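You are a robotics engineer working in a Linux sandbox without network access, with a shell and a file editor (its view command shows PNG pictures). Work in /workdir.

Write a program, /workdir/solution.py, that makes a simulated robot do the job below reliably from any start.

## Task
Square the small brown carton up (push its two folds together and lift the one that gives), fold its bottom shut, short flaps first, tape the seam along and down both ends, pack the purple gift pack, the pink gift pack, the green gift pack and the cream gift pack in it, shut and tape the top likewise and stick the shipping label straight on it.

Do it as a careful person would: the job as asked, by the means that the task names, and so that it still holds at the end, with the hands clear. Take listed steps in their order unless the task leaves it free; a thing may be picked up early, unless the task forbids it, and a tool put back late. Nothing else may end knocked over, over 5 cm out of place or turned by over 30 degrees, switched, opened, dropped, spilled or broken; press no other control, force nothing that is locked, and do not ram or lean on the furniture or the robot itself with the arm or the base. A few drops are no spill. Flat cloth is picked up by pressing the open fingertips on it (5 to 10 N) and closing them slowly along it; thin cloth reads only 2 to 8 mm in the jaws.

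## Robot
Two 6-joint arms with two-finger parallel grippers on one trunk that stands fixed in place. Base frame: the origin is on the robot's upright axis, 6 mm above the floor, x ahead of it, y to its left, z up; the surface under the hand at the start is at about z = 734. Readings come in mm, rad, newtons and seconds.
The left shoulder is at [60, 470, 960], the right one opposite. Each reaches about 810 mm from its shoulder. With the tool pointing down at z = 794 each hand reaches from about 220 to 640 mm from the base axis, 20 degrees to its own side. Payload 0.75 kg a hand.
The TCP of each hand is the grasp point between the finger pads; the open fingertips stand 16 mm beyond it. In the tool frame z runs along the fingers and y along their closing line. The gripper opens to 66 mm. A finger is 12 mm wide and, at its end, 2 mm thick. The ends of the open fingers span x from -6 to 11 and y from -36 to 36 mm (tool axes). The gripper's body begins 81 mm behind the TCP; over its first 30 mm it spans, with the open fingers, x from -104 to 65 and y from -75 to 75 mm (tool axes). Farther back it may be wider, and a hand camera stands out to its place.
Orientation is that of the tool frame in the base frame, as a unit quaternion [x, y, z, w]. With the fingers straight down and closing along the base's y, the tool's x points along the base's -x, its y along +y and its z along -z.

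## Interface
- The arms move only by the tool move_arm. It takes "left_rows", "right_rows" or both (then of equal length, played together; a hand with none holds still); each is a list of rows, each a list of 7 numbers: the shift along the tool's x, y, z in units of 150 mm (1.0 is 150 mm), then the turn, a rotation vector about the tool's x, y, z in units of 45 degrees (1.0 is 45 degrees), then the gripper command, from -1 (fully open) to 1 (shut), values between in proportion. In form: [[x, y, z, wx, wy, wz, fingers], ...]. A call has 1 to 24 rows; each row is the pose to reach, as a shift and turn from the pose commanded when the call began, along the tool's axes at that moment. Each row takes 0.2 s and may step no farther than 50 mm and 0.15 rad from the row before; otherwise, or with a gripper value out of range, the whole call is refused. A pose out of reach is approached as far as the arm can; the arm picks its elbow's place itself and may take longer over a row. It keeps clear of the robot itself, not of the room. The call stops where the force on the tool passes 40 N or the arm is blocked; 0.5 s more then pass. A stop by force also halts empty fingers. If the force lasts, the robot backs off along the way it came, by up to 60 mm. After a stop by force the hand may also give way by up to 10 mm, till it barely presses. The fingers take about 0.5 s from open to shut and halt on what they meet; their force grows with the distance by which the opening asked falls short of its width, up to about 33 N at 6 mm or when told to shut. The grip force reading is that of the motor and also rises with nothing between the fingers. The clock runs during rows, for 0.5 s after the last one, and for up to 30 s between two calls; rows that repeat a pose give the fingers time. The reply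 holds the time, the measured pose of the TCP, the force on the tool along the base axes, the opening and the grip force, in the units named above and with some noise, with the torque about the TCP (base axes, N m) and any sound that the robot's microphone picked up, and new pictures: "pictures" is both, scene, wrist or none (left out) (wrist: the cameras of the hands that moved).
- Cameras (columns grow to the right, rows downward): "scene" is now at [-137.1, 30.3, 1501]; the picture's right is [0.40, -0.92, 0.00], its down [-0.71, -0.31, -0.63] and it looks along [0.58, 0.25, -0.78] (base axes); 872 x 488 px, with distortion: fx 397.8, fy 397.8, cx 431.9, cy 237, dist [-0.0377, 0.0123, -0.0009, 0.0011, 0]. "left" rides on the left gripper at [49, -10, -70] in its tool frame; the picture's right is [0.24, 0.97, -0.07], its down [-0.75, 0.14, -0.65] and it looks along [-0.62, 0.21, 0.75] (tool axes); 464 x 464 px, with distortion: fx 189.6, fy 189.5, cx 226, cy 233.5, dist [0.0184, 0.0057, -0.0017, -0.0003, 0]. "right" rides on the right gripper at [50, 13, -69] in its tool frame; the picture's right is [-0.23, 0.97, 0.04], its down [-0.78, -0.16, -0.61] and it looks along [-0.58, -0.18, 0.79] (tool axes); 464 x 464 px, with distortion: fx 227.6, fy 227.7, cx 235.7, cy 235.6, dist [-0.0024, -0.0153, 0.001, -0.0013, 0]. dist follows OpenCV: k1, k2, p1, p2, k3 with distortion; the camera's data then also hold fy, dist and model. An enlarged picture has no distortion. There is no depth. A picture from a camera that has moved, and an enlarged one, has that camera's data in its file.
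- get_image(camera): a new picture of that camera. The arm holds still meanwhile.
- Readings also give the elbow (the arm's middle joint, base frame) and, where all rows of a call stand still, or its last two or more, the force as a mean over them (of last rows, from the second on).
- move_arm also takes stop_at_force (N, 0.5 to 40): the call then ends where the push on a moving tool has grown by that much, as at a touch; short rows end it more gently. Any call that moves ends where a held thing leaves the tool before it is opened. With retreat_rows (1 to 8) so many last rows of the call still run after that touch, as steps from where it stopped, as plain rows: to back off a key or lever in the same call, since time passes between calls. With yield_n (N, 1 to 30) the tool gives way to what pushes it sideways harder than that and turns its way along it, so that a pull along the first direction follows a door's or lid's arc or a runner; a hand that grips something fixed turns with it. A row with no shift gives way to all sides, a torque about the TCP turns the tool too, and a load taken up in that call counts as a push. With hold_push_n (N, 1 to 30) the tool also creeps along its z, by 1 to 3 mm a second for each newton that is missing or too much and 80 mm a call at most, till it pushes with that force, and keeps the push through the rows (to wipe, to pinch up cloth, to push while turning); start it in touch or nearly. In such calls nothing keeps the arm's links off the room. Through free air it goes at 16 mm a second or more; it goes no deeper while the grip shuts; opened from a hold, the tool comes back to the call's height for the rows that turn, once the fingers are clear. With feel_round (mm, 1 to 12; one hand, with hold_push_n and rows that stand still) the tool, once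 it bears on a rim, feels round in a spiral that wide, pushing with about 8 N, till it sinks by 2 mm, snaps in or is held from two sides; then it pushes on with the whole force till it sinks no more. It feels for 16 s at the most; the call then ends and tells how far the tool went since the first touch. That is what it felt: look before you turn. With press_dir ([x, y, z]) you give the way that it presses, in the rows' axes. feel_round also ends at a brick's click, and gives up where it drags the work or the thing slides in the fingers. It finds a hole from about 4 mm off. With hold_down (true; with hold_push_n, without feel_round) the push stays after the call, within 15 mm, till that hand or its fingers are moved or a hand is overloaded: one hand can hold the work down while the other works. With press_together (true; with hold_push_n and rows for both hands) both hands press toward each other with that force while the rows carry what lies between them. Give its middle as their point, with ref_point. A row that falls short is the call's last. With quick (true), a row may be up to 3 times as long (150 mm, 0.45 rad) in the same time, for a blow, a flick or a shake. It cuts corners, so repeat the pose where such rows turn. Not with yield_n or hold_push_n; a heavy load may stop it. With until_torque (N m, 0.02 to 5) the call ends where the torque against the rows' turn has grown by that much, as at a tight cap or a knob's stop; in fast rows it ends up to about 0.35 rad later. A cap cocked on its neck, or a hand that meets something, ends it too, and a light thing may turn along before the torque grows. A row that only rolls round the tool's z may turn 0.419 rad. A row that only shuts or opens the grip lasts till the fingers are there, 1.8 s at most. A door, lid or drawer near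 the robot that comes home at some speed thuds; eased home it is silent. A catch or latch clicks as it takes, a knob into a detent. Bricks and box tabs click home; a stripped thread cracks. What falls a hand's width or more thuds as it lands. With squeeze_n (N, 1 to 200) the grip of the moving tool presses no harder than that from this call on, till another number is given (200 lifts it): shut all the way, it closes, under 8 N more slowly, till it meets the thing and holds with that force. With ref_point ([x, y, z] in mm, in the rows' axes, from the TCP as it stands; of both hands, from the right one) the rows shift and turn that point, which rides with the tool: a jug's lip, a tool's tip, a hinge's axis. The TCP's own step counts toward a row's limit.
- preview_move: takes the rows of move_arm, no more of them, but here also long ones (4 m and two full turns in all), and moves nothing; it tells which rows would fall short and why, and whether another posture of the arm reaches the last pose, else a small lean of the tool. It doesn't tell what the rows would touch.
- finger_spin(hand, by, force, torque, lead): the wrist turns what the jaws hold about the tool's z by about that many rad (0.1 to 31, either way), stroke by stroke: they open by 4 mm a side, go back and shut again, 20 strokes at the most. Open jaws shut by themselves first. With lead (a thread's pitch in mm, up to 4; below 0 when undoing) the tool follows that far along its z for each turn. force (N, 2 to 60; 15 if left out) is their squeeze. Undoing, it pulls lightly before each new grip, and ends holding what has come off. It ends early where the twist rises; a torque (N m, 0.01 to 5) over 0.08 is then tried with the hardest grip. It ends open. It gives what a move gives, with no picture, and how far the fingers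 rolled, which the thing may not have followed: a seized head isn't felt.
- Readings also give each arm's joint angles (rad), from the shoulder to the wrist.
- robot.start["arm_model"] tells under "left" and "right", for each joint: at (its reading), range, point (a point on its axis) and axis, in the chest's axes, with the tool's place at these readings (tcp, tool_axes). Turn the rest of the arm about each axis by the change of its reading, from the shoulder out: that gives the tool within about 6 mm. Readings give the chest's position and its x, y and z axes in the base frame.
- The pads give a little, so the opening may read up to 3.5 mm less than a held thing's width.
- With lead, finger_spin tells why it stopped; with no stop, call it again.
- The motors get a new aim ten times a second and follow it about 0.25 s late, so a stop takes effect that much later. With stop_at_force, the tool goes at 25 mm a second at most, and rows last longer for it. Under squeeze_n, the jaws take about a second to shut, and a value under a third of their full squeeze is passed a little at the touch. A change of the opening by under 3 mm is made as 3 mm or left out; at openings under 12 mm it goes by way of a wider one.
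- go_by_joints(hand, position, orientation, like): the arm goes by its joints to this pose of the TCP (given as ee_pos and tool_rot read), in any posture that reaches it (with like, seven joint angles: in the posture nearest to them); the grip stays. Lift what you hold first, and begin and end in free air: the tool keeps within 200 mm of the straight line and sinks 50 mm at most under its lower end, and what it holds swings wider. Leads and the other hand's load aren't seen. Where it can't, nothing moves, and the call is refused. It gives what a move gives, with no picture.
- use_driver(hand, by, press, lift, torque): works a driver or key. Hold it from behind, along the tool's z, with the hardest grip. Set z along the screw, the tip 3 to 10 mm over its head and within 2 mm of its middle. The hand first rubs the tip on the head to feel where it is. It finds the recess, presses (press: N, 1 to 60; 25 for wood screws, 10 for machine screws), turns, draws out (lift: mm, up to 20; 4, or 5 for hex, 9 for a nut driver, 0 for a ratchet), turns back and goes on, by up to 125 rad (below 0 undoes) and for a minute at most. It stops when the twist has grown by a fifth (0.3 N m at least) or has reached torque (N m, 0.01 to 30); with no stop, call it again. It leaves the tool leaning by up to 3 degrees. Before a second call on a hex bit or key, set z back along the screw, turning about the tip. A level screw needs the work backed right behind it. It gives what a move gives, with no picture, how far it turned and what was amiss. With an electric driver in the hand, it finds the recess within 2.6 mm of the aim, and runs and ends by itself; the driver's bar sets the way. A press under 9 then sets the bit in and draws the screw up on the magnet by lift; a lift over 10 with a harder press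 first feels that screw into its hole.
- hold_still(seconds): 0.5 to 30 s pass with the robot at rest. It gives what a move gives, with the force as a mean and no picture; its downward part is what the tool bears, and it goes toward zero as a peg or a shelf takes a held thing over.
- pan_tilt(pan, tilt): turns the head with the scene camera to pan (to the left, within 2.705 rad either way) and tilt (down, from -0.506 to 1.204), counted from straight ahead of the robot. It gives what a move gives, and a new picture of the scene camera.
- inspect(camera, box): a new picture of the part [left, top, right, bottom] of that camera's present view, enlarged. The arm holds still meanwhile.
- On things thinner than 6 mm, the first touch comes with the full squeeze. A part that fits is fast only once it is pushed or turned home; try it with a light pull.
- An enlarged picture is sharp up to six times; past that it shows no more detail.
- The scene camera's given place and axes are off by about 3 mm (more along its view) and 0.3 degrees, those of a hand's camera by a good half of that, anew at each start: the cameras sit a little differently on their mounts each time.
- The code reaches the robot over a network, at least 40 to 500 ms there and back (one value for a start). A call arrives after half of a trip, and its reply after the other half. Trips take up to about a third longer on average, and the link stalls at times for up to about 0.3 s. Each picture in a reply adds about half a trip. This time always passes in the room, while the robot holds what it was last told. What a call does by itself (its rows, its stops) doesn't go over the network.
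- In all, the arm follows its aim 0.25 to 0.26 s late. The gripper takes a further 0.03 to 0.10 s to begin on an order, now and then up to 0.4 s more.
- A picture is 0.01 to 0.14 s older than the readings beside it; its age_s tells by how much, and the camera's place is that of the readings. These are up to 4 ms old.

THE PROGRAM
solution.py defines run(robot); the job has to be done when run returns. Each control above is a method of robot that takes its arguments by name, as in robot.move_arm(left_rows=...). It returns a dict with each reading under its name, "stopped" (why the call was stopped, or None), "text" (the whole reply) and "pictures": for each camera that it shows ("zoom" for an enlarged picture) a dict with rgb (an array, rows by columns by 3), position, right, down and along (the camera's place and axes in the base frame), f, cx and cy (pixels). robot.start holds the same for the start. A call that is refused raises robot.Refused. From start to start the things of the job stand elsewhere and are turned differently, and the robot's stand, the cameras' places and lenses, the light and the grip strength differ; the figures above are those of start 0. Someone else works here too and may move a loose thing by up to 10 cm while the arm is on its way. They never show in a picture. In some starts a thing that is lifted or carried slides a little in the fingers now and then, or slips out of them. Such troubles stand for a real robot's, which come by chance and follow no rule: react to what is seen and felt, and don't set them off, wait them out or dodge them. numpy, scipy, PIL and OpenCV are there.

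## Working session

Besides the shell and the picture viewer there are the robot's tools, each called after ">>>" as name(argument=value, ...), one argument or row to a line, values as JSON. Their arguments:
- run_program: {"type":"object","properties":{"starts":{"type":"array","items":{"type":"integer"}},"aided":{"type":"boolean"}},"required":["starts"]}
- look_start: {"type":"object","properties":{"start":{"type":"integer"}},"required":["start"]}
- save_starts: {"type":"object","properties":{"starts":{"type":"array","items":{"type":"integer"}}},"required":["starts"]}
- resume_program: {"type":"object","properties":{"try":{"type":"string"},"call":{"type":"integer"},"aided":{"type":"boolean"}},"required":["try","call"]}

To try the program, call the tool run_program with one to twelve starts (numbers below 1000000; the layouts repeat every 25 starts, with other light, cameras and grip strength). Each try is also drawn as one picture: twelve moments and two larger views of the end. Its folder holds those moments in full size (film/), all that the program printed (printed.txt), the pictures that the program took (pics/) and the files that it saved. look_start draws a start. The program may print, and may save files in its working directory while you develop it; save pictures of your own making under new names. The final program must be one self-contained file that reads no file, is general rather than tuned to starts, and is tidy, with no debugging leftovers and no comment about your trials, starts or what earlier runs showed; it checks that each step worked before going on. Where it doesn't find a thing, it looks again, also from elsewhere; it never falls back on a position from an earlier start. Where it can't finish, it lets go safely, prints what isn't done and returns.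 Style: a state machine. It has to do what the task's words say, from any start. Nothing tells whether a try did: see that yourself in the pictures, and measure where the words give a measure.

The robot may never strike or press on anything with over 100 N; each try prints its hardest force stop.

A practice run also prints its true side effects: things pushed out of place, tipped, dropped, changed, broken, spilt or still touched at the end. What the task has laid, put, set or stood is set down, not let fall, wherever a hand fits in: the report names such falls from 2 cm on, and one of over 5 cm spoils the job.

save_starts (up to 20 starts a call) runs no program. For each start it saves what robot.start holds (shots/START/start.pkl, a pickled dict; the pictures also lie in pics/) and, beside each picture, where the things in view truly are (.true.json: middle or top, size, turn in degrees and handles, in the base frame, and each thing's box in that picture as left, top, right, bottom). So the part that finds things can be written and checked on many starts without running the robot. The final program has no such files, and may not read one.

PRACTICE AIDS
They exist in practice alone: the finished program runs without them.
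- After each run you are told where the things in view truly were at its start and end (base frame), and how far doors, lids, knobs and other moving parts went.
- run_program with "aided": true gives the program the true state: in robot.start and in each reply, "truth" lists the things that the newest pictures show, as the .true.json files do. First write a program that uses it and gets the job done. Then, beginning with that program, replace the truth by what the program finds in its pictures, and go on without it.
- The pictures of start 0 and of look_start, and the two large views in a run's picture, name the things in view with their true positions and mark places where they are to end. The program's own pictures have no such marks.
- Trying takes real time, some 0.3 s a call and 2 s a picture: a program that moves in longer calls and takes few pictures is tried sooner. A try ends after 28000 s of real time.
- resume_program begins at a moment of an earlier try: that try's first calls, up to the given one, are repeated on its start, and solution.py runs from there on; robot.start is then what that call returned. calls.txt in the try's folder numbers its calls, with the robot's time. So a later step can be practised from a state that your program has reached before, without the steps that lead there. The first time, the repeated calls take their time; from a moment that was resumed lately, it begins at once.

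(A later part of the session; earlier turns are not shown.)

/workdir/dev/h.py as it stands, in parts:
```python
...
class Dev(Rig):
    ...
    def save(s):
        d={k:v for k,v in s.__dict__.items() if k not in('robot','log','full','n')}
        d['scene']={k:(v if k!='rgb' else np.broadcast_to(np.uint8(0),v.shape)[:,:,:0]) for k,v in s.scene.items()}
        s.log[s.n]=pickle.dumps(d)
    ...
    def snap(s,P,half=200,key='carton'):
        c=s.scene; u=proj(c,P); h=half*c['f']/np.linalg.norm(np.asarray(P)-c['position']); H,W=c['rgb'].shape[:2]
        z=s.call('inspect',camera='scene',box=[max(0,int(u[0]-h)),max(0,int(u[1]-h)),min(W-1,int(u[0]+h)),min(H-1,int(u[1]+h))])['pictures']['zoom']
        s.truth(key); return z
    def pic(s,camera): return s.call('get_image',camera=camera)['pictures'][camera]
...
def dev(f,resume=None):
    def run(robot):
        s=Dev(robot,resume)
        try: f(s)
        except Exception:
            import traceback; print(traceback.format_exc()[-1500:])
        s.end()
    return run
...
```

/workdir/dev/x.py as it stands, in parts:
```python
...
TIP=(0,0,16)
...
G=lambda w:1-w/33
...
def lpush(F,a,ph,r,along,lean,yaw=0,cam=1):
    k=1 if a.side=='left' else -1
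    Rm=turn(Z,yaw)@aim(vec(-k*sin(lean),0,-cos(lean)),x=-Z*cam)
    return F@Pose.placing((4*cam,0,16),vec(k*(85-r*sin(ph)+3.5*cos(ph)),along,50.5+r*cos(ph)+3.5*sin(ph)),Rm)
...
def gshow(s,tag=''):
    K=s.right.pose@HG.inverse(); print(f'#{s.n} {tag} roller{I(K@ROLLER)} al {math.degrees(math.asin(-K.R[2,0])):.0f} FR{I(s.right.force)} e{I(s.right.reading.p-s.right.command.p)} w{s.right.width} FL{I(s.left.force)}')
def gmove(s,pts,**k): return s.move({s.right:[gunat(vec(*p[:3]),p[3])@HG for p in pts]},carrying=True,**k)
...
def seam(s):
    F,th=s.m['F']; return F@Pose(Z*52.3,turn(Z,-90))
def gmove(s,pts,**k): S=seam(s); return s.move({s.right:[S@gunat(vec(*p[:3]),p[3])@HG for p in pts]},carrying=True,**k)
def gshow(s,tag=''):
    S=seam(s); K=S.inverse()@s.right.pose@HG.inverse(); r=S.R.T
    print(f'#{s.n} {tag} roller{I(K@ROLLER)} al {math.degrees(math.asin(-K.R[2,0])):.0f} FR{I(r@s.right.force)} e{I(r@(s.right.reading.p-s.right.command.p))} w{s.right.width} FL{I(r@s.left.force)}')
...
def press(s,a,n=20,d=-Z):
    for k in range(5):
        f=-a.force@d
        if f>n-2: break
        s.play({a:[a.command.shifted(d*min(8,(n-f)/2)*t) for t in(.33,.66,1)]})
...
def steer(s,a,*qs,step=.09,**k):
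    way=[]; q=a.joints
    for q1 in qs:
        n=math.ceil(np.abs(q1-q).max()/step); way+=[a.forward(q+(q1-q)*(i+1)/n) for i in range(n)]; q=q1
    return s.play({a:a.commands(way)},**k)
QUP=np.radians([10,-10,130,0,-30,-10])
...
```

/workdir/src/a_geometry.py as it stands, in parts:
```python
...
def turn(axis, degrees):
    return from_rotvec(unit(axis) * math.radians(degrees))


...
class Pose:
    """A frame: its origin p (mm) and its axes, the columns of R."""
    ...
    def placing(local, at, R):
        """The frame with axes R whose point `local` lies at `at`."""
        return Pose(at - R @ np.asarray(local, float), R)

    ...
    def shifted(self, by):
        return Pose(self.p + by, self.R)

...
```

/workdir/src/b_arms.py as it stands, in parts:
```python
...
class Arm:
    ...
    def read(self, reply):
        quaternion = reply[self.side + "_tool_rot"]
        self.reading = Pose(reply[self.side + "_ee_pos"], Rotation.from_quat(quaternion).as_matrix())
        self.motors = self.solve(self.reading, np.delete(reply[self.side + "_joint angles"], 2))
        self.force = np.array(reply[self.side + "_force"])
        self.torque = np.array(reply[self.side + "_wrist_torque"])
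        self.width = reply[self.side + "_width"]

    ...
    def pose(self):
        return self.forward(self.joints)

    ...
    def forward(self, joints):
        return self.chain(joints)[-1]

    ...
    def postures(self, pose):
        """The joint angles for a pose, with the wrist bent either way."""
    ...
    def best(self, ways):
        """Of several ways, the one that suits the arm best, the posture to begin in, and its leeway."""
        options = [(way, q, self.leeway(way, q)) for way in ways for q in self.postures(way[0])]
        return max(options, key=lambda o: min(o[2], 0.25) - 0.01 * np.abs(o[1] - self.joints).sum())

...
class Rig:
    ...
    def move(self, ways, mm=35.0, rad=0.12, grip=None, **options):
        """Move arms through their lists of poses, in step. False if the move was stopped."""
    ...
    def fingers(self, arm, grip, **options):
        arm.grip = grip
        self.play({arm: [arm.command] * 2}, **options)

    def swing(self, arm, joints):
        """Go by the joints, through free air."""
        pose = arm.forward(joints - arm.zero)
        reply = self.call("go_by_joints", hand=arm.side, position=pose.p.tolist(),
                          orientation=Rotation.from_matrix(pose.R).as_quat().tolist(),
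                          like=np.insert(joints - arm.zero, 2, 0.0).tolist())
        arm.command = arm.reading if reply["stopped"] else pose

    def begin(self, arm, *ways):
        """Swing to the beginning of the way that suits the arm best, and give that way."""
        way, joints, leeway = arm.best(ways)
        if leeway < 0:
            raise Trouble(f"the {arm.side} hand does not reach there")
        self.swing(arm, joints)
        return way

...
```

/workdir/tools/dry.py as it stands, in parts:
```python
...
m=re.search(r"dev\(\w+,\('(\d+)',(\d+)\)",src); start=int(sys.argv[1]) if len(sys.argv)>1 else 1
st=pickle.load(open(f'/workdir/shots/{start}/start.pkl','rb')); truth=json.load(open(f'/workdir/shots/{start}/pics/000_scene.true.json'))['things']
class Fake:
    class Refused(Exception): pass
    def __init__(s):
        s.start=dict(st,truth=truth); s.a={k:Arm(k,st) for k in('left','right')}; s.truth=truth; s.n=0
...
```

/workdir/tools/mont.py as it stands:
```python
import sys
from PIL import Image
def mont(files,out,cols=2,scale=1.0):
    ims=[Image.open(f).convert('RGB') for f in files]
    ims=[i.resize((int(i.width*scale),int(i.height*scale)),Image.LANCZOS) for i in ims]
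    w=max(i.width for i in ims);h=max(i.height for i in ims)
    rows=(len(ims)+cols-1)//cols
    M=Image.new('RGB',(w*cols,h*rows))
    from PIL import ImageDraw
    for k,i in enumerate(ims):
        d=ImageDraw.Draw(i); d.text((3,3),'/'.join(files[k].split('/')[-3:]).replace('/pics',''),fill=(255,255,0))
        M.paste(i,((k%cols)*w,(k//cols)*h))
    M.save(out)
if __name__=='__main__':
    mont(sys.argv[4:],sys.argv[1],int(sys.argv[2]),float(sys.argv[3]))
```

```bash
cd /workdir; python3 - <<'E'
import ast
src=open('dev/x.py').read()
t=ast.parse(src)
last={}
for n in t.body:
    if isinstance(n,ast.FunctionDef): last[n.name]=n
L=src.split('\n')
want="cal1 frame many G squeeze stand square2 padp shorts3 quarter corner cage lpush longs press strad trap flap gunat steer takegun seam gmove gshow gunfix".split()
for n in t.body:
    if isinstance(n,ast.FunctionDef):
        if last[n.name] is n and n.name in want: print('\n'.join(L[n.lineno-1:n.end_lineno]))
    else: print('\n'.join(L[n.lineno-1:n.end_lineno]))
E
```

```text
"""experiment helpers"""
from h import *
TIP=(0,0,16)
def frame(s):
    if type(s.robot).__name__=='Fake': return s.m['F']
    A,B,C,D,th=corners(s); u=unit(A-B)
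    return Pose((A+C)/2+2*np.cross(u,Z),aim(Z,y=u)),th
def many(w): return {a:[x[a] for x in w] for a in w[0]}
def cal1(s):
    s.right.zero=np.radians([.3,.7,-.7,-2,1.6,-1.4]); s.left.zero=np.radians([-.8,-.7,1.2,2.9,-2.5,1.5])
def square2(s,M,up=55,al=10):
    L,R=s.left,s.right
    F0,th=frame(s); F=Pose(M)
    def two(F,t,h): return {L:pinch(wall(F,'l',t),-al,up+h),R:pinch(wall(F,'r',t),al,up+h,sg=-1)}
    s.move({R:R.pose.shifted(Z*120)})
    for a in (L,R): s.begin(a,[two(F0,th,60)[a],two(F,130,0)[a]])
    s.snap(M); F0,th=frame(s); s.move(two(F0,th,50),grip=-.1); s.move(two(F0,th,0),mm=15); s.move(two(F0,th,0),grip=SHUT); s.fingers(R,SHUT); s.show(); assert 1<R.width<5
    s.move(many([two(F0,th,12),two(F0.toward(F,.5),60,12),two(F,95,12),two(F,132,12)]),mm=15); s.snap(M)
    s.move(many([two(F,110,12),two(F,92,12),two(F,92,-2)]),mm=10); s.m['F']=F,92; s.show(); s.snap(M)
def squeeze(s,tl=18,tr=12,probe=True):
    L,R=s.left,s.right
    t,_=state(s); c=vec(*t['centre']); c[2]=735.6; u=-turn(Z,t['yaw'])@X; v=np.cross(u,Z)
    c=c-v*20; A=c+120*u; C=c-290*u
    def PL(p,t=tl): return Pose.placing((2,-2,16),p,aim(-Z*cos(t)-u*sin(t),y=u))
    def PR(p,t=tr): return Pose.placing((2,2,16),p,aim(-Z*cos(t)+u*sin(t),y=u))
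    pl=A+u*8; pr=C-u*8
    s.move({L:[PL(pl+Z*70),PL(pl+Z*12)],R:[PR(pr+Z*70),PR(pr+Z*12)]},grip=SHUT)
    s.touch(L,-Z*30); s.touch(R,-Z*30)
    pl=L.pose@(2,-2,16); zr=(R.pose@(2,2,16))[2]
    s.play({L:[L.command.shifted(-Z*4)]})
    pr[2]=zr+2.5
    s.move({R:[PR(pr),PR(pr+u*16)]},mm=5)
    for k in range(14):
        P=(L.force-R.force)@u/2
        if P>10: break
        s.play({R:[R.command.shifted(u*3)]})
    h=(R.pose@(2,2,16))[2]-zr; o=[]; C0=R.pose@(2,2,16); l0=L.command
    A=A+u*((L.pose@(2,-2,16)-A)@u); B=A-240*u
    s.play({R:[R.command.shifted(Z*z+u*z*.3) for z in (8,16,22,26)]})
    for k in range(10):
        P=(L.force-R.force)@u/2; t,th=state(s); o.append(f"P{P:.0f}:{th:.0f}/t{t['tilt']}")
        if th>3.5 or P>28: break
        if not s.play({L:[L.command.shifted(-u*2.5)],R:[R.command.shifted(u*2.5)]}): break
    print((tl,tr),'z %.1f %.1f'%(pl[2],zr),'hl %.1f hr %.1f'%((L.pose@(2,-2,16))[2]-pl[2],h),*o)
    if probe or th<3.5:
        s.move({R:R.pose.shifted(-Z*12-u*5)},mm=5); s.move({L:[PL(pl+Z*5),PL(pl+Z*70)],R:[PR(pr),PR(pr+Z*70)]},mm=15); return False
    e=lambda th:-u*cos(th)+Z*sin(th)
    B=C0+170*u; r=169
    for t in (10,18,27,36,45,54,63):
        s.play({R:R.commands([PR(B+r*e(t))]),L:[L.command.toward(l0,.5)]}); f=R.force@e(t); r+=np.clip((f-9)/3,-3,4); print(t,'%.0f %.0f'%(f,r),end=' | ')
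    s.snap(B+Z*60); top=B+r*e(56)
    s.move({R:[PR(B+(r-d)*e(t),17) for t,d in ((74,4),(86,14),(99,22))],L:[PL(pl-Z*3,tl+k) for k in (2,5,8)]},mm=15); s.show(); s.snap(B+Z*60)
    s.move({R:[PR(B+155*e(75)),PR(B+165*e(55)),PR(B+170*e(40)),PR(B+174*e(25)),PR(B+175*e(25)-u*40+Z*10),PR(B+175*e(25)-u*50+Z*80)]},mm=20); s.move({L:[L.pose.shifted(Z*100+u*30),L.pose.shifted(Z*300+u*100)]}); s.snap(B+Z*60)
    return state(s)[1]>22
def stand(s):
    L,R=s.left,s.right
    t,th=state(s); c=vec(*t['centre']); c[2]=735.6+3.5; u=-turn(Z,t['yaw'])@X; v=np.cross(u,Z)
    if type(s.robot).__name__=='Fake': th=29
    A=c+120*u; C=c-120*u+170*(-u*cos(th)+Z*sin(th)); z=unit(A-C); n=np.cross(v,z)
    def fork(p,sl): return Pose.placing(TIP,p-v*20,aim((u*cos(sl)-Z*sin(sl))*cos(20)+v*sin(20),y=u*sin(sl)+Z*cos(sl)))
    zz=u*cos(20)-Z*sin(20)
    s.move({R:[fork(C-z*50+Z*35,30),fork(C+z*30+Z*10,28),fork(A-zz*368,20)]},mm=15,grip=OPEN); s.fingers(R,SHUT); s.show('',R); s.snap(c)
    K=Pose(A-zz*205,aim(-v,y=zz)); G=K.inverse()@R.pose
    mid=A-u*205; K1=Pose(mid+Z*200,aim(-v,y=u)); K2=Pose(mid+Z*200,aim(Z,y=u))
    s.move({R:[K1@G,K2@G]},mm=15); s.show('',R); s.snap(mid+Z*200,250)
    s.move({R:K2.shifted(-Z*68)@G},mm=8); s.fingers(R,OPEN); s.move({R:R.pose.shifted(-u*90+Z*30)},mm=10); s.snap(mid+Z*140,250); s.m['F']=K2.shifted(-Z*63),29
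def padp(W,ph,w,along,sg,t=0,lean=0,r=57):
    Rm=turn(X,-t)@aim(-Z*cos(lean)+X*sin(lean),x=X*sg)
    return W@Pose.placing((0,sg*max(w,4)/2,16),X*along+r*(Y*sin(ph)+Z*cos(ph))+1.75*(-Y*cos(ph)+Z*sin(ph)),Rm)
G=lambda w:1-w/33
def strad(F,a,ph,gam,w,lam=52,r=48,s0=54,back=0,d=1):
    k=1 if a.side=='left' else -1
    z=vec(0,-k*sin(lam),-cos(lam)); Rm=turn(Y,d*gam)@aim(z,x=Y*k)
    sy=d*np.sign(Rm[0,1])
    return F@Pose.placing((5,sy*w/2,16+back),vec(d*(s0-85),k*(120-r*sin(ph)+3.5*cos(ph)),47+r*cos(ph)+3.5*sin(ph)),Rm)
def lpush(F,a,ph,r,along,lean,yaw=0,cam=1):
    k=1 if a.side=='left' else -1
    Rm=turn(Z,yaw)@aim(vec(-k*sin(lean),0,-cos(lean)),x=-Z*cam)
    return F@Pose.placing((4*cam,0,16),vec(k*(85-r*sin(ph)+3.5*cos(ph)),along,50.5+r*cos(ph)+3.5*sin(ph)),Rm)
HG=Pose.placing((2,0,16),(-38,-20,-12),aim(-Z*cos(2)+X*sin(2),y=Y))
ROLLER=vec(142,-49,0)
def gunat(p,al,yaw=0):
    """gun frame with the roller's centre at p, handle raised by al"""
    return Pose.placing(ROLLER,p,turn(Z,yaw)@aim(-Y,x=X*cos(al)-Z*sin(al)))
def flap(s,n): return 90 if type(s.robot).__name__=="Fake" else [t['now'] for t in s.new if t['name'].endswith(n+' flap')][0]
def corner(F,side,ph,r,along,lean,sg=1):
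    Rm=aim(vec(0,sin(lean),-cos(lean)),x=X*sg)
    return Carton.hinge(F,side)@Pose.placing((2,np.sign(Rm[1,1])*34,16),vec(along,r*sin(ph)-3.5*cos(ph)+1.75,r*cos(ph)+3.5*sin(ph)),Rm)
def trap(s,M1):
    L,R=s.left,s.right; F,th=frame(s); M=F.p; F1=Pose(M1,turn(Z,-90))
    P=lambda *x,F=F,**k:{a:strad(F,a,*x,r=44,s0=56,**k) for a in(L,R)}
    s.move({L:L.pose.shifted(Y*80),R:R.pose.shifted(-Y*80)},grip=OPEN)
    for a in(L,R): s.begin(a,[P(30,0,66,back=90)[a],P(96,0,66)[a],P(96,66,10)[a]]+[P(96,66,10,F=F1)[a]]*(a is R))
    s.move(P(35,0,66),mm=15)
    s.move(many([P(p,0,66) for p in(50,65,80,97,104)]),mm=6)
    s.move(many([P(104,g,66,52-g/12) for g in(18,36,54)]),mm=6,rad=.06)
    s.move(P(104,54,24,47.5),ease=G(24),mm=2,rad=.06); s.show(); s.snap(M)
def shorts3(s,F,th=91,deep=165):
    L,R=s.left,s.right
    W={a:Carton.hinge(F,a.side,th) for a in(L,R)}; sg={L:1,R:-1}
    def P(ph,w,r=None):
        r=r or np.interp(ph,[90,150],[57,50])
        return {a:padp(W[a],ph,w,-24*sg[a],sg[a],np.interp(ph,[0,90,100,120,140,160],[0,-30,-30,-12,0,8]),-sg[a]*min(ph,140)/7,r) for a in W}
    s.move(P(0,40),ease=G(40),mm=3)
    s.move(many([P(q,40) for q in np.linspace(10,100,9)]),mm=8); s.snap(F.p)
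    s.move(many([P(110,20),P(120,0)]),mm=4,ease=SHUT); s.show(); s.snap(F.p)
    s.move(many([P(q,0) for q in np.linspace(130,deep,4)]),mm=6); s.show(); s.snap(F.p)
    s.move(many([P(140,0),P(115,0),P(90,0),P(30,0,110)])); s.snap(F.p)
def cage(F,side,ph,sg,r=52,gap=4,along=0):
    lean=min(75,math.degrees(math.acos((r*sin(ph)-3.5*cos(ph)+3.5+gap)/67)))
    return corner(F,side,ph,r,along,lean,sg)
HG=Pose.placing((2,0,16),(-35,-20,-16),aim(-Z*cos(42)+X*sin(42),y=Y))
def quarter(s,M,yaw=24):
    L,R=s.left,s.right; F,th=frame(s); F1=Pose(M,turn(Z,90+yaw))
    def grip(F,r,k): return padp(Carton.hinge(F,'back',th),0,0,30,k,0,-30,r)
    ways=[[grip(F,130,k),grip(F,50,k),grip(F.toward(F1,.5),52,k),grip(F1,50,k),grip(F1,130,k)] for k in(1,-1)]
    s.move({L:L.pose.shifted(Z*60),R:R.pose.shifted(-Y*200+Z*40)}); w=s.begin(L,*ways); s.move({L:w[1]},grip=G(40),mm=15); s.fingers(L,SHUT); s.show('',L); assert 1<L.width<5
    s.move({L:w[2:4]},mm=12,rad=.08); s.fingers(L,G(40)); s.move({L:[w[4],w[4].shifted(Y*120)]}); s.snap(M); s.m['F']=F1,th
READY=gunat(vec(560,-290,1000),55,10)@HG
def seam(s):
    F,th=s.m['F']; return F@Pose(Z*52.3,turn(Z,-90))
def gunfix(s):
    t=s.T['red tape gun']; K=s.right.pose@HG.inverse(); c=K.inverse()@vec(*t['centre']); h=K.inverse()@vec(*t['handles'][0])
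    if type(s.robot).__name__=='Fake': s.m['H']=HG; return
    ang=math.degrees(math.atan2(h[2]+1-c[2],c[0]-h[0])); s.m['H']=Pose(c,turn(Y,ang)).inverse()@HG; print('   gunfix',I(c),I(h),'%.1f'%ang)
def gmove(s,pts,**k): S=seam(s); return s.move({s.right:[S@gunat(vec(*p[:3]),p[3])@s.m['H'] for p in pts]},carrying=True,**k)
ROLLER=vec(139,-48,0)
def gshow(s,tag='',pic=True):
    S=seam(s); K=S.inverse()@s.right.pose@s.m['H'].inverse(); r=S.R.T; al=lambda K:math.degrees(math.atan2(-K.R[2,0],K.R[0,0]))
    o=f'#{s.n} {tag} roller{I(K@ROLLER)} al {al(K):.0f} FR{I(r@s.right.force)} e{I(r@(s.right.reading.p-s.right.command.p))} w{s.right.width} FL{I(r@s.left.force)}'
    if pic:
        s.snap((S@K@ROLLER)*.7+S.p*.3,150,'none'); T=S.inverse()@truegun(s.T['red tape gun'],S@K); c=s.T['small brown carton']
        o+=f' TRUE{I(T@ROLLER)} al {al(T):.0f} c{I(np.degrees(T.R[[0,2],2]))} box{I(S.inverse()@vec(*c["centre"])+vec(0,87,52.3))}'
    print(o)
def press(s,a,n=20,d=-Z):
    for k in range(5):
        f=-a.force@d
        if f>n-2: break
        s.play({a:[a.command.shifted(d*min(8,(n-f)/2)*t) for t in(.33,.66,1)]})
ROLLER=vec(142,-49,0)
HG=Pose.placing((2,0,16),(-38,-20,-12),aim(-Z*cos(2)+X*sin(2),y=Y))
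HOLD=30
def longs(s,end='bottom'):
    L,R=s.left,s.right; F,th=frame(s); M=F.p; sides={L:'back',R:'front'}; W={}; V=F.R[:,0]
    for a,k in((L,1),(R,-1)):
        W[a]=s.begin(a,*[[cage(F,sides[a],-10,sg).shifted(V*k*50+Z*15)]+[cage(F,sides[a],p,sg) for p in(-10,0,15,30,45,60,75,90,96)] for sg in(1,-1)])
    s.move({a:W[a][1] for a in W},mm=15,grip=OPEN)
    assert s.move({a:W[a][2:] for a in W},mm=5); press(s,R,14); s.show(); s.snap(M); assert flap(s,'front '+end)>85 and flap(s,'back '+end)>78
    F,th=frame(s); PL=lambda ph,r=66,lean=None:lpush(F,L,ph,r,HOLD,lean or 55,0,-1)
    s.move({L:[W[L][5],W[L][5].shifted(V*90+Z*60)]},mm=20)
    s.begin(L,[PL(30).shifted(V*50+Z*30),PL(30),PL(90)]); s.move({L:PL(38,70)},mm=15,grip=SHUT)
    s.move({L:[PL(60,70),PL(78,70),PL(84,80,60),PL(86,100,65),PL(93,100,65)]},mm=6); press(s,L); s.show()
    s.move({R:R.pose.shifted(Z*80-V*120)}); s.snap(M); assert flap(s,'front '+end)>85; s.m['F']=frame(s)
HG=Pose.placing((2,0,16),(-38,-20,-12),aim(-Z*cos(2)+X*sin(2),y=-Y))
def steer(s,a,*qs,step=.09,**k):
    way=[]; q=a.joints
    for q1 in qs:
        n=math.ceil(np.abs(q1-q).max()/step); way+=[a.forward(q+(q1-q)*(i+1)/n) for i in range(n)]; q=q1
    return s.play({a:a.commands(way)},**k)
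QUP=np.radians([10,-10,130,0,-30,-10])
def takegun(s):
    R=s.right; s.call('get_image',camera='scene'); t=s.T['red tape gun']; K=Pose(t['centre'],turn(Z,t['yaw'])); s.m['gun']=K; S=seam(s); s.m['H']=HG
    for d in (0,4,-4,8,-8,12,-12):
        g=(K@HG).turned(Z,d); q=R.postures(g.shifted(Z*110))[0]
        if R.leeway([g.shifted(Z*110),g],q)>.02: break
    print('turn',d); s.swing(R,q); s.move({R:g},grip=G(50),mm=15); s.settle({R:g}); s.fingers(R,SHUT); s.show('',R); s.m['g']=g; s.m['q']=q
    R.load=4; assert s.move({R:g.shifted(Z*40)},mm=10,carrying=True); assert steer(s,R,QUP,carrying=True); s.show('',R); gshow(s)
    assert s.move({R:S@gunat(vec(140,-110,20),80)@HG},mm=20,rad=.08,carrying=True); s.show('',R); gshow(s); s.pic('right')
```

```bash
cd /workdir; for r in 066 067 068 069; do echo "== $r"; cat runs/${r}_start1/solution.py; done; cat tools/o.sh tools/f.sh tools/v.sh tools/k.py tools/dry.py; python3 - <<'E'
import ast
src=open('dev/x.py').read()
t=ast.parse(src)
last={}
for n in t.body:
    if isinstance(n,ast.FunctionDef): last[n.name]=n
L=src.split('\n')
for k in "state pinch wall".split():
    n=last[k]; print('\n'.join(L[n.lineno-1:n.end_lineno]))
E
```

```text
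== 066
import sys; sys.path.insert(0,'/workdir/dev')
from x import *
def f(s):
    s.call('pan_tilt',pan=-.1,tilt=.8)
    quarter(s,vec(395,-25,872),-25); longs(s); takegun(s)
run=dev(f,('054',65))
== 067
import sys; sys.path.insert(0,'/workdir/dev')
from x import *
def f(s):
    L,R=s.left,s.right; F,th=s.m['F']; S=seam(s)
    assert gmove(s,[(165,-60,0,80),(162,0,-30,80),(160,0,-56,80)],mm=12); gshow(s)
    assert gmove(s,[(120,0,-56,80)],mm=4); gshow(s)
    assert gmove(s,[(120,0,-5,80)],mm=4); gshow(s)
    assert gmove(s,[(116,0,10,76),(108,0,8,60),(100,0,2,45)],mm=4,rad=.04); gshow(s)
    assert gmove(s,[(45,0,0,45)],mm=4); gshow(s)
    assert 'heard: rip' in open('full.txt').read() or type(s.robot).__name__=='Fake'
    PL=lambda r,h:lpush(F,L,90,r,0,65,0,-1).shifted(Z*h)
    s.move({L:[L.pose.shifted(Z*15),PL(36,15),PL(36,-3)]},mm=8); press(s,L); gshow(s)
    assert gmove(s,[(0,0,0,35),(-60,0,0,30)],mm=5); gshow(s)
    assert gmove(s,[(-135,0,0,30)],mm=5); gshow(s)
    assert gmove(s,[(-143,0,-8,32),(-136,0,-25,35)],mm=4); gshow(s)
    assert gmove(s,[(-130,0,-66,38)],mm=4); gshow(s)
    for al in(50,62,74):
        assert gmove(s,[(-132-(al-45)*.3,0,-62,al)],mm=4,rad=.04); gshow(s)
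    assert gmove(s,[(-175,0,-62,75)],mm=4); gshow(s)
run=dev(f,('066',108))
== 068
import sys; sys.path.insert(0,'/workdir/dev')
from x import *
def f(s):
    L,R=s.left,s.right; F,th=s.m['F']; S=seam(s)
    assert gmove(s,[(-185,0,-20,75),(-185,-30,40,75),(-100,-200,60,75)],mm=12); s.snap(S@vec(-110,0,-20),130)
    assert s.move({R:R.forward(QUP)},carrying=True); g=s.m['g']
    assert steer(s,R,R.postures(g.shifted(Z*50))[0],carrying=True); s.snap(g.p,200,'gun')
    s.move({R:g},mm=8); R.load=0; s.fingers(R,G(50)); s.move({R:g.shifted(Z*120)}); s.snap(g.p,200,'gun')
    s.move({L:[L.pose.shifted(Z*40),L.pose.shifted(Z*150+Y*150)]}); s.snap(S.p,170)
    D=Pose(S@vec(200,-40,60),aim(S.R@vec(-.2,.3,-1),x=S.R[:,0])); s.swing(R,R.best([[D,D]])[1]); s.pic('right')
run=dev(f,('067',143))
== 069
import sys; sys.path.insert(0,'/workdir/dev')
from x import *
def f(s):
    L,R=s.left,s.right; F,th=s.m['F']; S=seam(s)
    for al,x in ((35,-122),(35,-110),(15,-128),(15,-116),(0,-124),(0,-112)):
        assert gmove(s,[(-150,0,-14,al)],mm=6,rad=.06); assert gmove(s,[(x,0,-14,al)],mm=4); s.heard=[]
        for z in(-28,-42): assert gmove(s,[(x,0,z,al)],mm=4); gshow(s,(al,x,z),z<-30)
        if s.heard: break
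    assert gmove(s,[(x,0,-62,al)],mm=4); gshow(s)
    for x in range(-145,-260,-12):
        assert gmove(s,[(x,0,-62+max(0,-180-x),38)],mm=4,rad=.05); gshow(s,'',x in(-157,-181) or 'snap' in s.heard)
        if 'snap' in s.heard: break
    assert gmove(s,[(-185,-30,40,60),(-100,-200,60,75)],mm=12); s.snap(S@vec(-110,0,-20),130)
run=dev(f,('067',131))
#!/bin/bash
cd /workdir; R=${R:-$(ls -d runs/*_start* | tail -1)}
if [ "$1" = q ]; then cat $R/out.txt; else sed 's/ q\[[^]]*\]//g' $R/out.txt; fi | sed 's/ [a-z][bt]f=-\?[0-3]\b//g' | sed "s/ [bl]w=[0-9]*//g"
#!/bin/bash
# f.sh from to : calls of the newest run
cd /workdir; R=${R:-$(ls -d runs/*_start* | tail -1)}
awk -v a=$1 -v b=$2 '/^#/{n=substr($1,2)+0} n>=a&&n<=b' $R/full.txt | grep -v -E 'inspect|get_image' | sed 's/ q\[[^]]*\]//g;s/ move_arm//;s/ t=[0-9.]*//;s/ w6[0-9.]*//g;s/(the readings.*//' | cut -c1-150
#!/bin/bash
# v.sh cols scale [glob...]  montage of the newest run's own pictures
cd /workdir; R=${R:-$(ls -d runs/*_start* | tail -1)}; c=$1; sc=$2; shift; shift
if [ $# = 0 ]; then f=$(ls $R/my/*.png); else f=""; for a in "$@"; do f="$f $(ls $R/my/$a*.png)"; done; fi
rm -f v/a.png; python3 tools/mont.py v/a.png $c $sc $f
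import sys; sys.path.insert(0,'/workdir/dev')
from x import *
st=pickle.load(open('/workdir/shots/1/start.pkl','rb')); L,R=Arm('left',st),Arm('right',st)
def q(a,p): return ' '.join(I(np.degrees(x)) for x in a.postures(p))+' d%.0f'%np.linalg.norm(p.p-200*p.R[:,2]-a.shoulder)
def jac(a,q):
    P=a.forward(q); J=[]
    for j in range(6):
        Q=a.forward(q+np.eye(6)[j]*1e-5); J.append(np.r_[(Q.p-P.p)/1000,rotvec(Q.R@P.R.T)]/1e-5)
    return np.array(J).T
def states(run,a=0,b=9999):
    log=pickle.load(open(glob.glob(f'/workdir/runs/{run}*/log.pkl')[0],'rb'))
    return [(k,pickle.loads(v)) for k,v in sorted(log.items()) if a<=k<=b]
"""kinematic dry run of solution.py (dev scripts): catches python errors and reach problems"""
import sys,os,re,pickle,json,glob,tempfile,importlib.util
sys.path.insert(0,'/workdir/dev'); import h; from h import *
src=open('/workdir/solution.py').read()
m=re.search(r"dev\(\w+,\('(\d+)',(\d+)\)",src); start=int(sys.argv[1]) if len(sys.argv)>1 else 1
st=pickle.load(open(f'/workdir/shots/{start}/start.pkl','rb')); truth=json.load(open(f'/workdir/shots/{start}/pics/000_scene.true.json'))['things']
class Fake:
    class Refused(Exception): pass
    def __init__(s):
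        s.start=dict(st,truth=truth); s.a={k:Arm(k,st) for k in('left','right')}; s.truth=truth; s.n=0
        if m:
            d=pickle.loads(pickle.load(open(glob.glob(f'/workdir/runs/{m[1]}*/log.pkl')[0],'rb'))[int(m[2])]); s.a=d['arms']; s.truth=d['new']; s.start['truth']=[]; s.n=int(m[2])
    def rep(s,pic=None):
        s.n+=1; r=dict(stopped=None,text='time_s',pictures={},truth=s.truth,time_s=0)
        for k,a in s.a.items():
            r.update({k+'_ee_pos':a.command.p,k+'_tool_rot':Rotation.from_matrix(a.command.R).as_quat(),k+'_joint angles':np.insert(a.motors,2,0),k+'_force':[0,0,0],k+'_width':a.width,k+'_wrist_torque':[0,0,0]})
        if pic: r['pictures'][pic]=st['pictures']['scene']
        return r
    def move_arm(s,**k):
        for n,a in s.a.items():
            c=a.command; bad=None
            for row in k.get(n+'_rows',[]):
                a.command=c@Pose(np.array(row[:3])*150,from_rotvec(np.array(row[3:6])*math.pi/4)); q=a.solve(a.command,a.motors)
                if min((q-a.LOW).min(),(a.HIGH-q).min())<0 or np.abs(q-a.motors).max()>.9: bad=q
                a.motors=q; a.width=max(3,33-33*row[6])
            if bad is not None: print(f'DRY #{s.n+1} {n} limit {I(np.degrees(bad))}',file=sys.__stdout__)
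        return s.rep()
    def go_by_joints(s,hand,position,orientation,like=None):
        a=s.a[hand]; a.command=Pose(position,Rotation.from_quat(orientation).as_matrix()); a.motors=a.solve(a.command,a.motors if like is None else np.delete(like,2)); return s.rep()
    def hold_still(s,**k): return s.rep()
    def pan_tilt(s,**k): return s.rep('scene')
    def get_image(s,camera): return s.rep(camera)
    def inspect(s,**k): return s.rep('zoom')
os.chdir(tempfile.mkdtemp()); g={}; exec(compile(src,'solution.py','exec'),g); g['run'](Fake())
sys.stdout=sys.__stdout__; o=open('out.txt').read()
print(o[o.index('Traceback'):] if 'Traceback' in o else 'dry ok')
if os.environ.get('V'): print('\n'.join(l for l in o.split('\n') if 'TRUTH' not in l))
import shutil; shutil.rmtree(os.getcwd())
def state(s):
    s.call('get_image',camera='scene'); t=s.T['small brown carton']
    th=[x['now'] if 'back' not in x['name'] else 180-x['now'] for x in s.new if x['name'].endswith('wall') and 'brown' in x['name']]
    return t,(th+[-1])[0]
def pinch(W,along,up,lean=0,sg=1):
    return W@Pose.placing(TIP,vec(along,0,up),aim(-Z*cos(lean)+X*sin(lean),x=X*sg))
def wall(F,k,th=90,z=None):
    """hinge frame of wall k: x along, y inward, z up"""
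    e=vec(sin(th),-cos(th),0); nl=np.cross(e,Z)
    p,y,h={'l':(120*Y,nl,47),'r':(-120*Y,-nl,47),'f':(-85*e,X,50.5),'b':(85*e,-X,50.5)}[k]
    return F@Pose(p-2*y+Z*h,aim(Z,y=y))
```

View /workdir/start0/pics/000_scene.png

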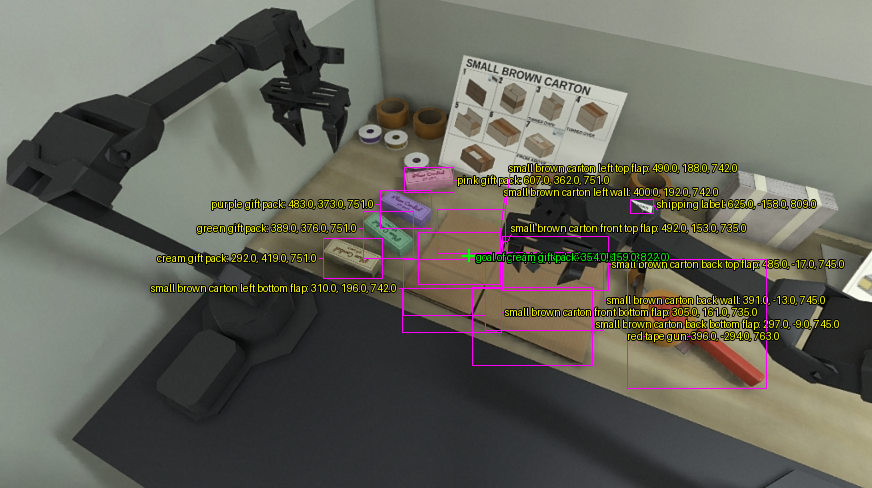

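```bash
cd /workdir; cat >> dev/x.py <<'E'
def tape(s,xf=106,xn=-118):
    L,R=s.left,s.right; F,th=s.m['F']; S=seam(s); s.heard=[]
    assert gmove(s,[(165,-60,0,80),(162,0,-30,80),(160,0,-56,80)],mm=12)
    assert gmove(s,[(xf,0,-56,80)],mm=4); gshow(s)
    assert gmove(s,[(xf,0,-35,80)],mm=4); gshow(s)
    assert gmove(s,[(xf+2,0,-10,80)],mm=4); gshow(s)
    assert gmove(s,[(112,0,8,76),(106,0,8,60),(98,0,2,45)],mm=4,rad=.04); gshow(s)
    assert gmove(s,[(45,0,0,45)],mm=4); gshow(s)
    assert 'rip' in s.heard or type(s.robot).__name__=='Fake'
    PL=lambda r,h:lpush(F,L,90,r,0,65,0,-1).shifted(Z*h)
    s.move({L:[L.pose.shifted(Z*15),PL(36,15),PL(36,-3)]},mm=8); press(s,L)
    assert gmove(s,[(0,0,0,35),(-60,0,0,30),(-132,0,0,30)],mm=5); gshow(s)
    assert gmove(s,[(-138,0,-8,32),(xn,0,-18,35)],mm=4); gshow(s)
    assert gmove(s,[(xn,0,-60,35)],mm=4); gshow(s)
    assert gmove(s,[(-180,0,-60,38),(-215,0,-20,38)],mm=6); gshow(s)
def gunback(s):
    L,R=s.left,s.right; F,th=s.m['F']; S=seam(s)
    assert gmove(s,[(-200,-30,40,60),(-100,-200,60,75)],mm=12); s.snap(S@vec(-110,0,-20),130)
    assert s.move({R:R.forward(QUP)},carrying=True); g=s.m['g']
    assert steer(s,R,R.postures(g.shifted(Z*50))[0],carrying=True)
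    s.move({R:g},mm=8); R.load=0; s.fingers(R,G(50)); s.move({R:g.shifted(Z*120)}); s.snap(g.p,200,'gun')
    s.move({L:[L.pose.shifted(Z*40),L.pose.shifted(Z*150+Y*150)]}); s.snap(S.p,170)
    D=Pose(S@vec(200,-40,60),aim(S.R@vec(-.2,.3,-1),x=S.R[:,0])); s.swing(R,R.best([[D,D]])[1]); s.pic('right')
E
cat > solution.py <<'E'
import sys; sys.path.insert(0,'/workdir/dev')
from x import *
def f(s):
    tape(s); gunback(s)
run=dev(f,('066',108))
E
python3 tools/dry.py
```

```text
dry ok
```

>>> resume_program(
  try="066_start1",
  call=108,
  aided=true,
)

```text
start 1: the program ran to its end; ended at 275 s after 41 calls; force stops 0; side effects: none; picture: runs/070_start1/film.png
truly, at the start (base frame, mm): small brown carton middle [378.0, 60.0, 737.0], turned -99.0 degrees; purple gift pack middle [364.0, 347.0, 752.0], turned -127.0 degrees; small brown carton inside top [334.0, 67.0, 824.0], turned -99.0 degrees; pink gift pack middle [479.0, 327.0, 752.0], turned -82.0 degrees; green gift pack middle [597.0, 325.0, 752.0], turned -115.0 degrees; cream gift pack middle [710.0, 328.0, 752.0], turned -96.0 degrees; shipping label middle [672.0, -265.0, 811.0], turned -93.0 degrees; small brown carton back wall middle [352.0, -108.0, 747.0], turned to 178.0 degrees (shut 90.0, open 0.0); small brown carton back bottom flap middle [260.0, -94.0, 747.0], turned to 0.0 degrees (shut 90.0, open 0.0); small brown carton back top flap middle [445.0, -122.0, 747.0], turned to 0.0 degrees (shut 90.0, open 0.0); small brown carton left wall middle [383.0, 95.0, 744.0], turned to 2.0 degrees (shut 90.0, open 0.0); small brown carton front bottom flap middle [285.0, 74.0, 737.0], turned to 0.0 degrees (shut 90.0, open 0.0); small brown carton front top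 flap middle [471.0, 46.0, 737.0], turned to 0.0 degrees (shut 90.0, open 0.0); small brown carton left bottom flap middle [294.0, 108.0, 744.0], turned to 0.0 degrees (shut 90.0, open 0.0); small brown carton left top flap middle [472.0, 81.0, 744.0], turned to 0.0 degrees (shut 90.0, open 0.0); red tape gun middle [443.0, -438.0, 765.0], turned 4.0 degrees
truly, at the end (base frame, mm): small brown carton middle [354.0, -100.0, 872.0], turned -25.0 degrees; purple gift pack middle [364.0, 347.0, 752.0], turned -127.0 degrees; small brown carton inside top [391.0, -21.0, 917.0], turned -25.0 degrees; pink gift pack middle [479.0, 327.0, 752.0], turned -82.0 degrees; green gift pack middle [597.0, 325.0, 752.0], turned -115.0 degrees; cream gift pack middle [710.0, 328.0, 752.0], turned -96.0 degrees; shipping label middle [672.0, -265.0, 811.0], turned -93.0 degrees; small brown carton right wall middle [504.0, -75.0, 872.0], turned to 87.7 degrees (shut 90.0, open 0.0); small brown carton right bottom flap middle [466.0, -55.0, 919.0], turned to 89.9 degrees (shut 90.0, open 0.0); small brown carton front bottom flap middle [373.0, -61.0, 923.0], turned to 90.2 degrees (shut 90.0, open 0.0); small brown carton right top flap middle [504.0, -75.0, 782.0], turned to 0.1 degrees (shut 90.0, open 0.0); small brown carton back bottom flap middle [416.0, 15.0, 923.0], turned to 90.2 degrees (shut 90.0, open 0.0); small brown carton back wall middle [434.0, 54.0, 872.0], turned to 92.3 degrees (shut 90.0, open 0.0); small brown carton left bottom flap middle [322.0, 10.0, 919.0], turned to 89.9 degrees (shut 90.0, open 0.0); label feeder middle [698.0, -266.0, 773.0], turned -93.0 degrees; small brown carton front top flap middle [354.0, -99.0, 778.0], turned to 0.9 degrees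 (shut 90.0, open 0.0)
truly, parts that move: small brown carton back wall turns from 90 (shut) to 0 (open) degrees: 178 at the start, 92.3 to 178 on the way, 92.3 at the end; small brown carton back bottom flap turns from 90 (shut) to 0 (open) degrees: 0 at the start, 0 to 90.2 on the way, 90.2 at the end; small brown carton back top flap turns from 90 (shut) to 0 (open) degrees: 0 at the start, 0 to 0 on the way, -0 at the end; small brown carton left wall turns from 90 (shut) to 0 (open) degrees: 2 at the start, 2 to 87.7 on the way, 87.7 at the end; small brown carton front bottom flap turns from 90 (shut) to 0 (open) degrees: 0 at the start, 0 to 90.3 on the way, 90.2 at the end; small brown carton front top flap turns from 90 (shut) to 0 (open) degrees: 0 at the start, 0 to 1.9 on the way, 0.9 at the end; small brown carton left bottom flap turns from 90 (shut) to 0 (open) degrees: 0 at the start, 0 to 90 on the way, 89.9 at the end; small brown carton left top flap turns from 90 (shut) to 0 (open) degrees: 0 at the start, 0 to 0 on the way, -0 at the end
```

```bash
cd /workdir; tools/o.sh; ls runs/070_start1/my | tr '\n' ' '
```

```text
#110  roller[129,-7,-59] al 78 FR[13,7,-8] e[20,-1,-36] w22.6 FL[-4,0,18] TRUE[139,2,-62] al 74 c[-2,-2] box[-3,0,0]
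#112  roller[127,-6,-41] al 77 FR[7,1,-11] e[18,0,-44] w22.6 FL[-2,1,18] TRUE[136,1,-44] al 74 c[-1,-1] box[-3,0,0]
#114   !! ['heard: rip']
#114  roller[126,-6,-15] al 77 FR[7,1,-10] e[14,1,-44] w22.6 FL[-2,2,18] TRUE[137,1,-18] al 73 c[0,-1] box[-3,0,0]
#116   !! ['heard: rip']
#117  roller[98,3,12] al 45 FR[0,3,2] e[2,1,-7] w22.2 FL[-2,1,17] TRUE[109,8,13] al 41 c[1,-2] box[-4,1,0]
#119   !! ['heard: rip']
#119  roller[50,4,12] al 43 FR[2,7,0] e[2,5,-15] w22.2 FL[-2,2,17] TRUE[60,8,12] al 40 c[1,-2] box[-4,1,0]
#127   !! ['heard: rip, rip, rip']
#128   !! ['heard: rip, rip, rip']
#128  roller[-127,3,14] al 28 FR[3,-4,2] e[2,-1,-6] w21.8 FL[1,0,17] TRUE[-118,8,12] al 27 c[1,-2] box[-4,1,0]
#130   !! ['heard: rip']
#130  roller[-114,5,8] al 32 FR[-4,5,2] e[-6,2,-11] w22.6 FL[2,-1,16] TRUE[-98,7,13] al 27 c[2,-2] box[-4,1,0]
#132   !! ['heard: rip']
#132  roller[-112,9,-30] al 30 FR[-1,0,8] e[-6,0,7] w26.3 FL[2,1,17] TRUE[-76,10,14] al 12 c[3,-1] box[-3,2,0]
#134   !! ['heard: rip, snap']
#134  roller[-219,-1,-28] al 39 FR[0,-1,-9] e[0,3,-41] w23.7 FL[2,0,18] TRUE[-235,0,-56] al 49 c[0,0] box[-3,1,0]
#138 TRUTH [ [354,-100,872] yaw -25.0 tilt 90] bbf=90 fbf=90 lbf=90 rbf=90
#145 TRUTH [red tape gun [453,-431,765] yaw 12.0 tilt 0]
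#147 TRUTH [ [354,-100,872] yaw -25.0 tilt 90] bbf=90 fbf=90 lbf=90 rbf=90
111_zoom.json 111_zoom.png 113_zoom.json 113_zoom.png 115_zoom.json 115_zoom.png 118_zoom.json 118_zoom.png 120_zoom.json 120_zoom.png 129_zoom.json 129_zoom.png 131_zoom.json 131_zoom.png 133_zoom.json 133_zoom.png 135_zoom.json 135_zoom.png 138_zoom.json 138_zoom.png 145_zoom.json 145_zoom.png 147_zoom.json 147_zoom.png 149_right.json 149_right.png 
```

```bash
cd /workdir; tools/v.sh 3 0.55 111 115 118 133 138 149
```

```text
(no output)
```

View /workdir/v/a.png

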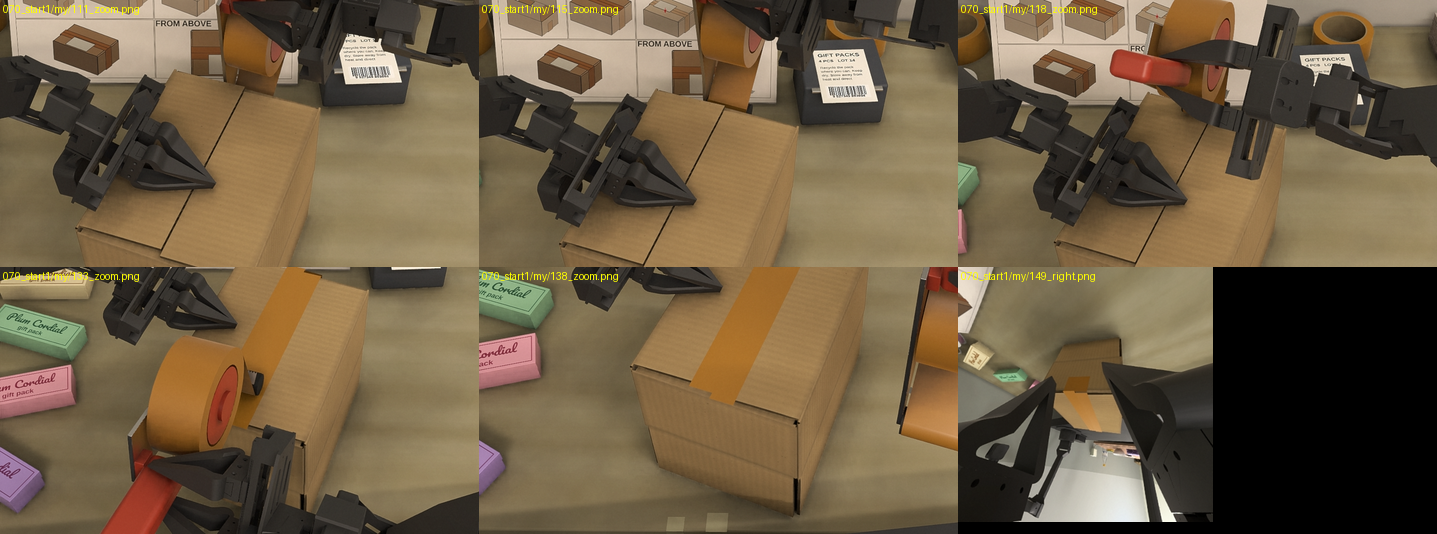

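```bash
cd /workdir; python3 - <<'E'
from PIL import Image
a=Image.open('runs/070_start1/my/149_right.png').crop((80,110,240,320)).resize((640,840),Image.LANCZOS)
import glob
b=Image.open(glob.glob('runs/068_start1/my/*right.png')[-1]).crop((80,110,240,320)).resize((640,840),Image.LANCZOS)
o=Image.new('RGB',(1280,840)); o.paste(a,(0,0)); o.paste(b,(640,0)); o.resize((900,590)).save('v/a.png')
E
```

```text
(no output)
```

View /workdir/v/a.png

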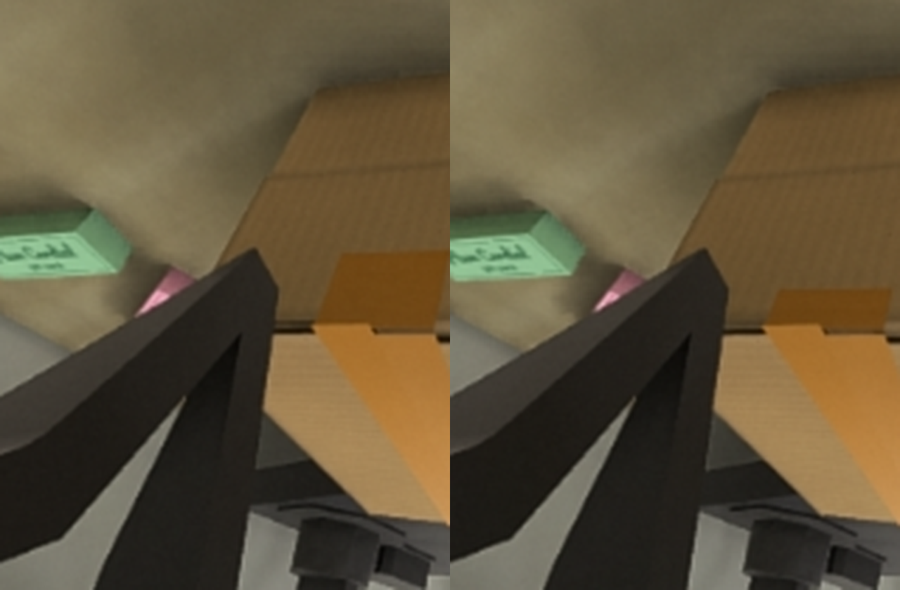

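```bash
cd /workdir
cat >> dev/x.py <<'E'
def flip(s,tilt=25,n=12):
    L,R=s.left,s.right; F,th=s.m['F']; V=F.R[:,0]; c=F@vec(0,0,-30); K={L:1,R:-1}
    def P(a,out,h,roll,sg=1):
        z=-K[a]*V*cos(tilt)-Z*sin(tilt)
        return Pose.placing((2,0,16),c+K[a]*V*(88.5+out)+Z*h,turn(z,K[a]*(roll-90))@aim(z,x=-Z))
    for a in K: s.begin(a,[P(a,50,60,0),P(a,0,0,0)]+[P(a,0,75,r) for r in(0,90,180)]+[P(a,0,-25,180)])
    s.move({a:P(a,12,0,0) for a in K},grip=SHUT,mm=20); f0=(L.force-R.force)@V/2
    for out in range(2,-30,-3):
        s.move({a:P(a,out,0,0) for a in K},mm=3); f=(L.force-R.force)@V/2; print(out,'%.0f'%f,'%.1f'%((L.pose@TIP-R.pose@TIP)@V),end=' | ')
        if f>n: break
    for w in([(75,0)],[(75,45)],[(75,90)],[(75,135)],[(75,180)],[(-26,180)]):
        assert s.move({a:[P(a,out,*x) for x in w] for a in K},mm=10,rad=.1); print('%.0f %.1f'%((L.force-R.force)@V/2,(L.pose@TIP-R.pose@TIP)@V),end=' '); s.snap(c+Z*40,230)
    s.move({a:[P(a,30,-24,180),P(a,70,100,180)] for a in K},mm=10); s.snap(c,200)
E
cat > solution.py <<'E'
import sys; sys.path.insert(0,'/workdir/dev')
from x import *
def f(s):
    flip(s)
run=dev(f,('070',147))
E
python3 tools/dry.py
```

```text
dry ok
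```

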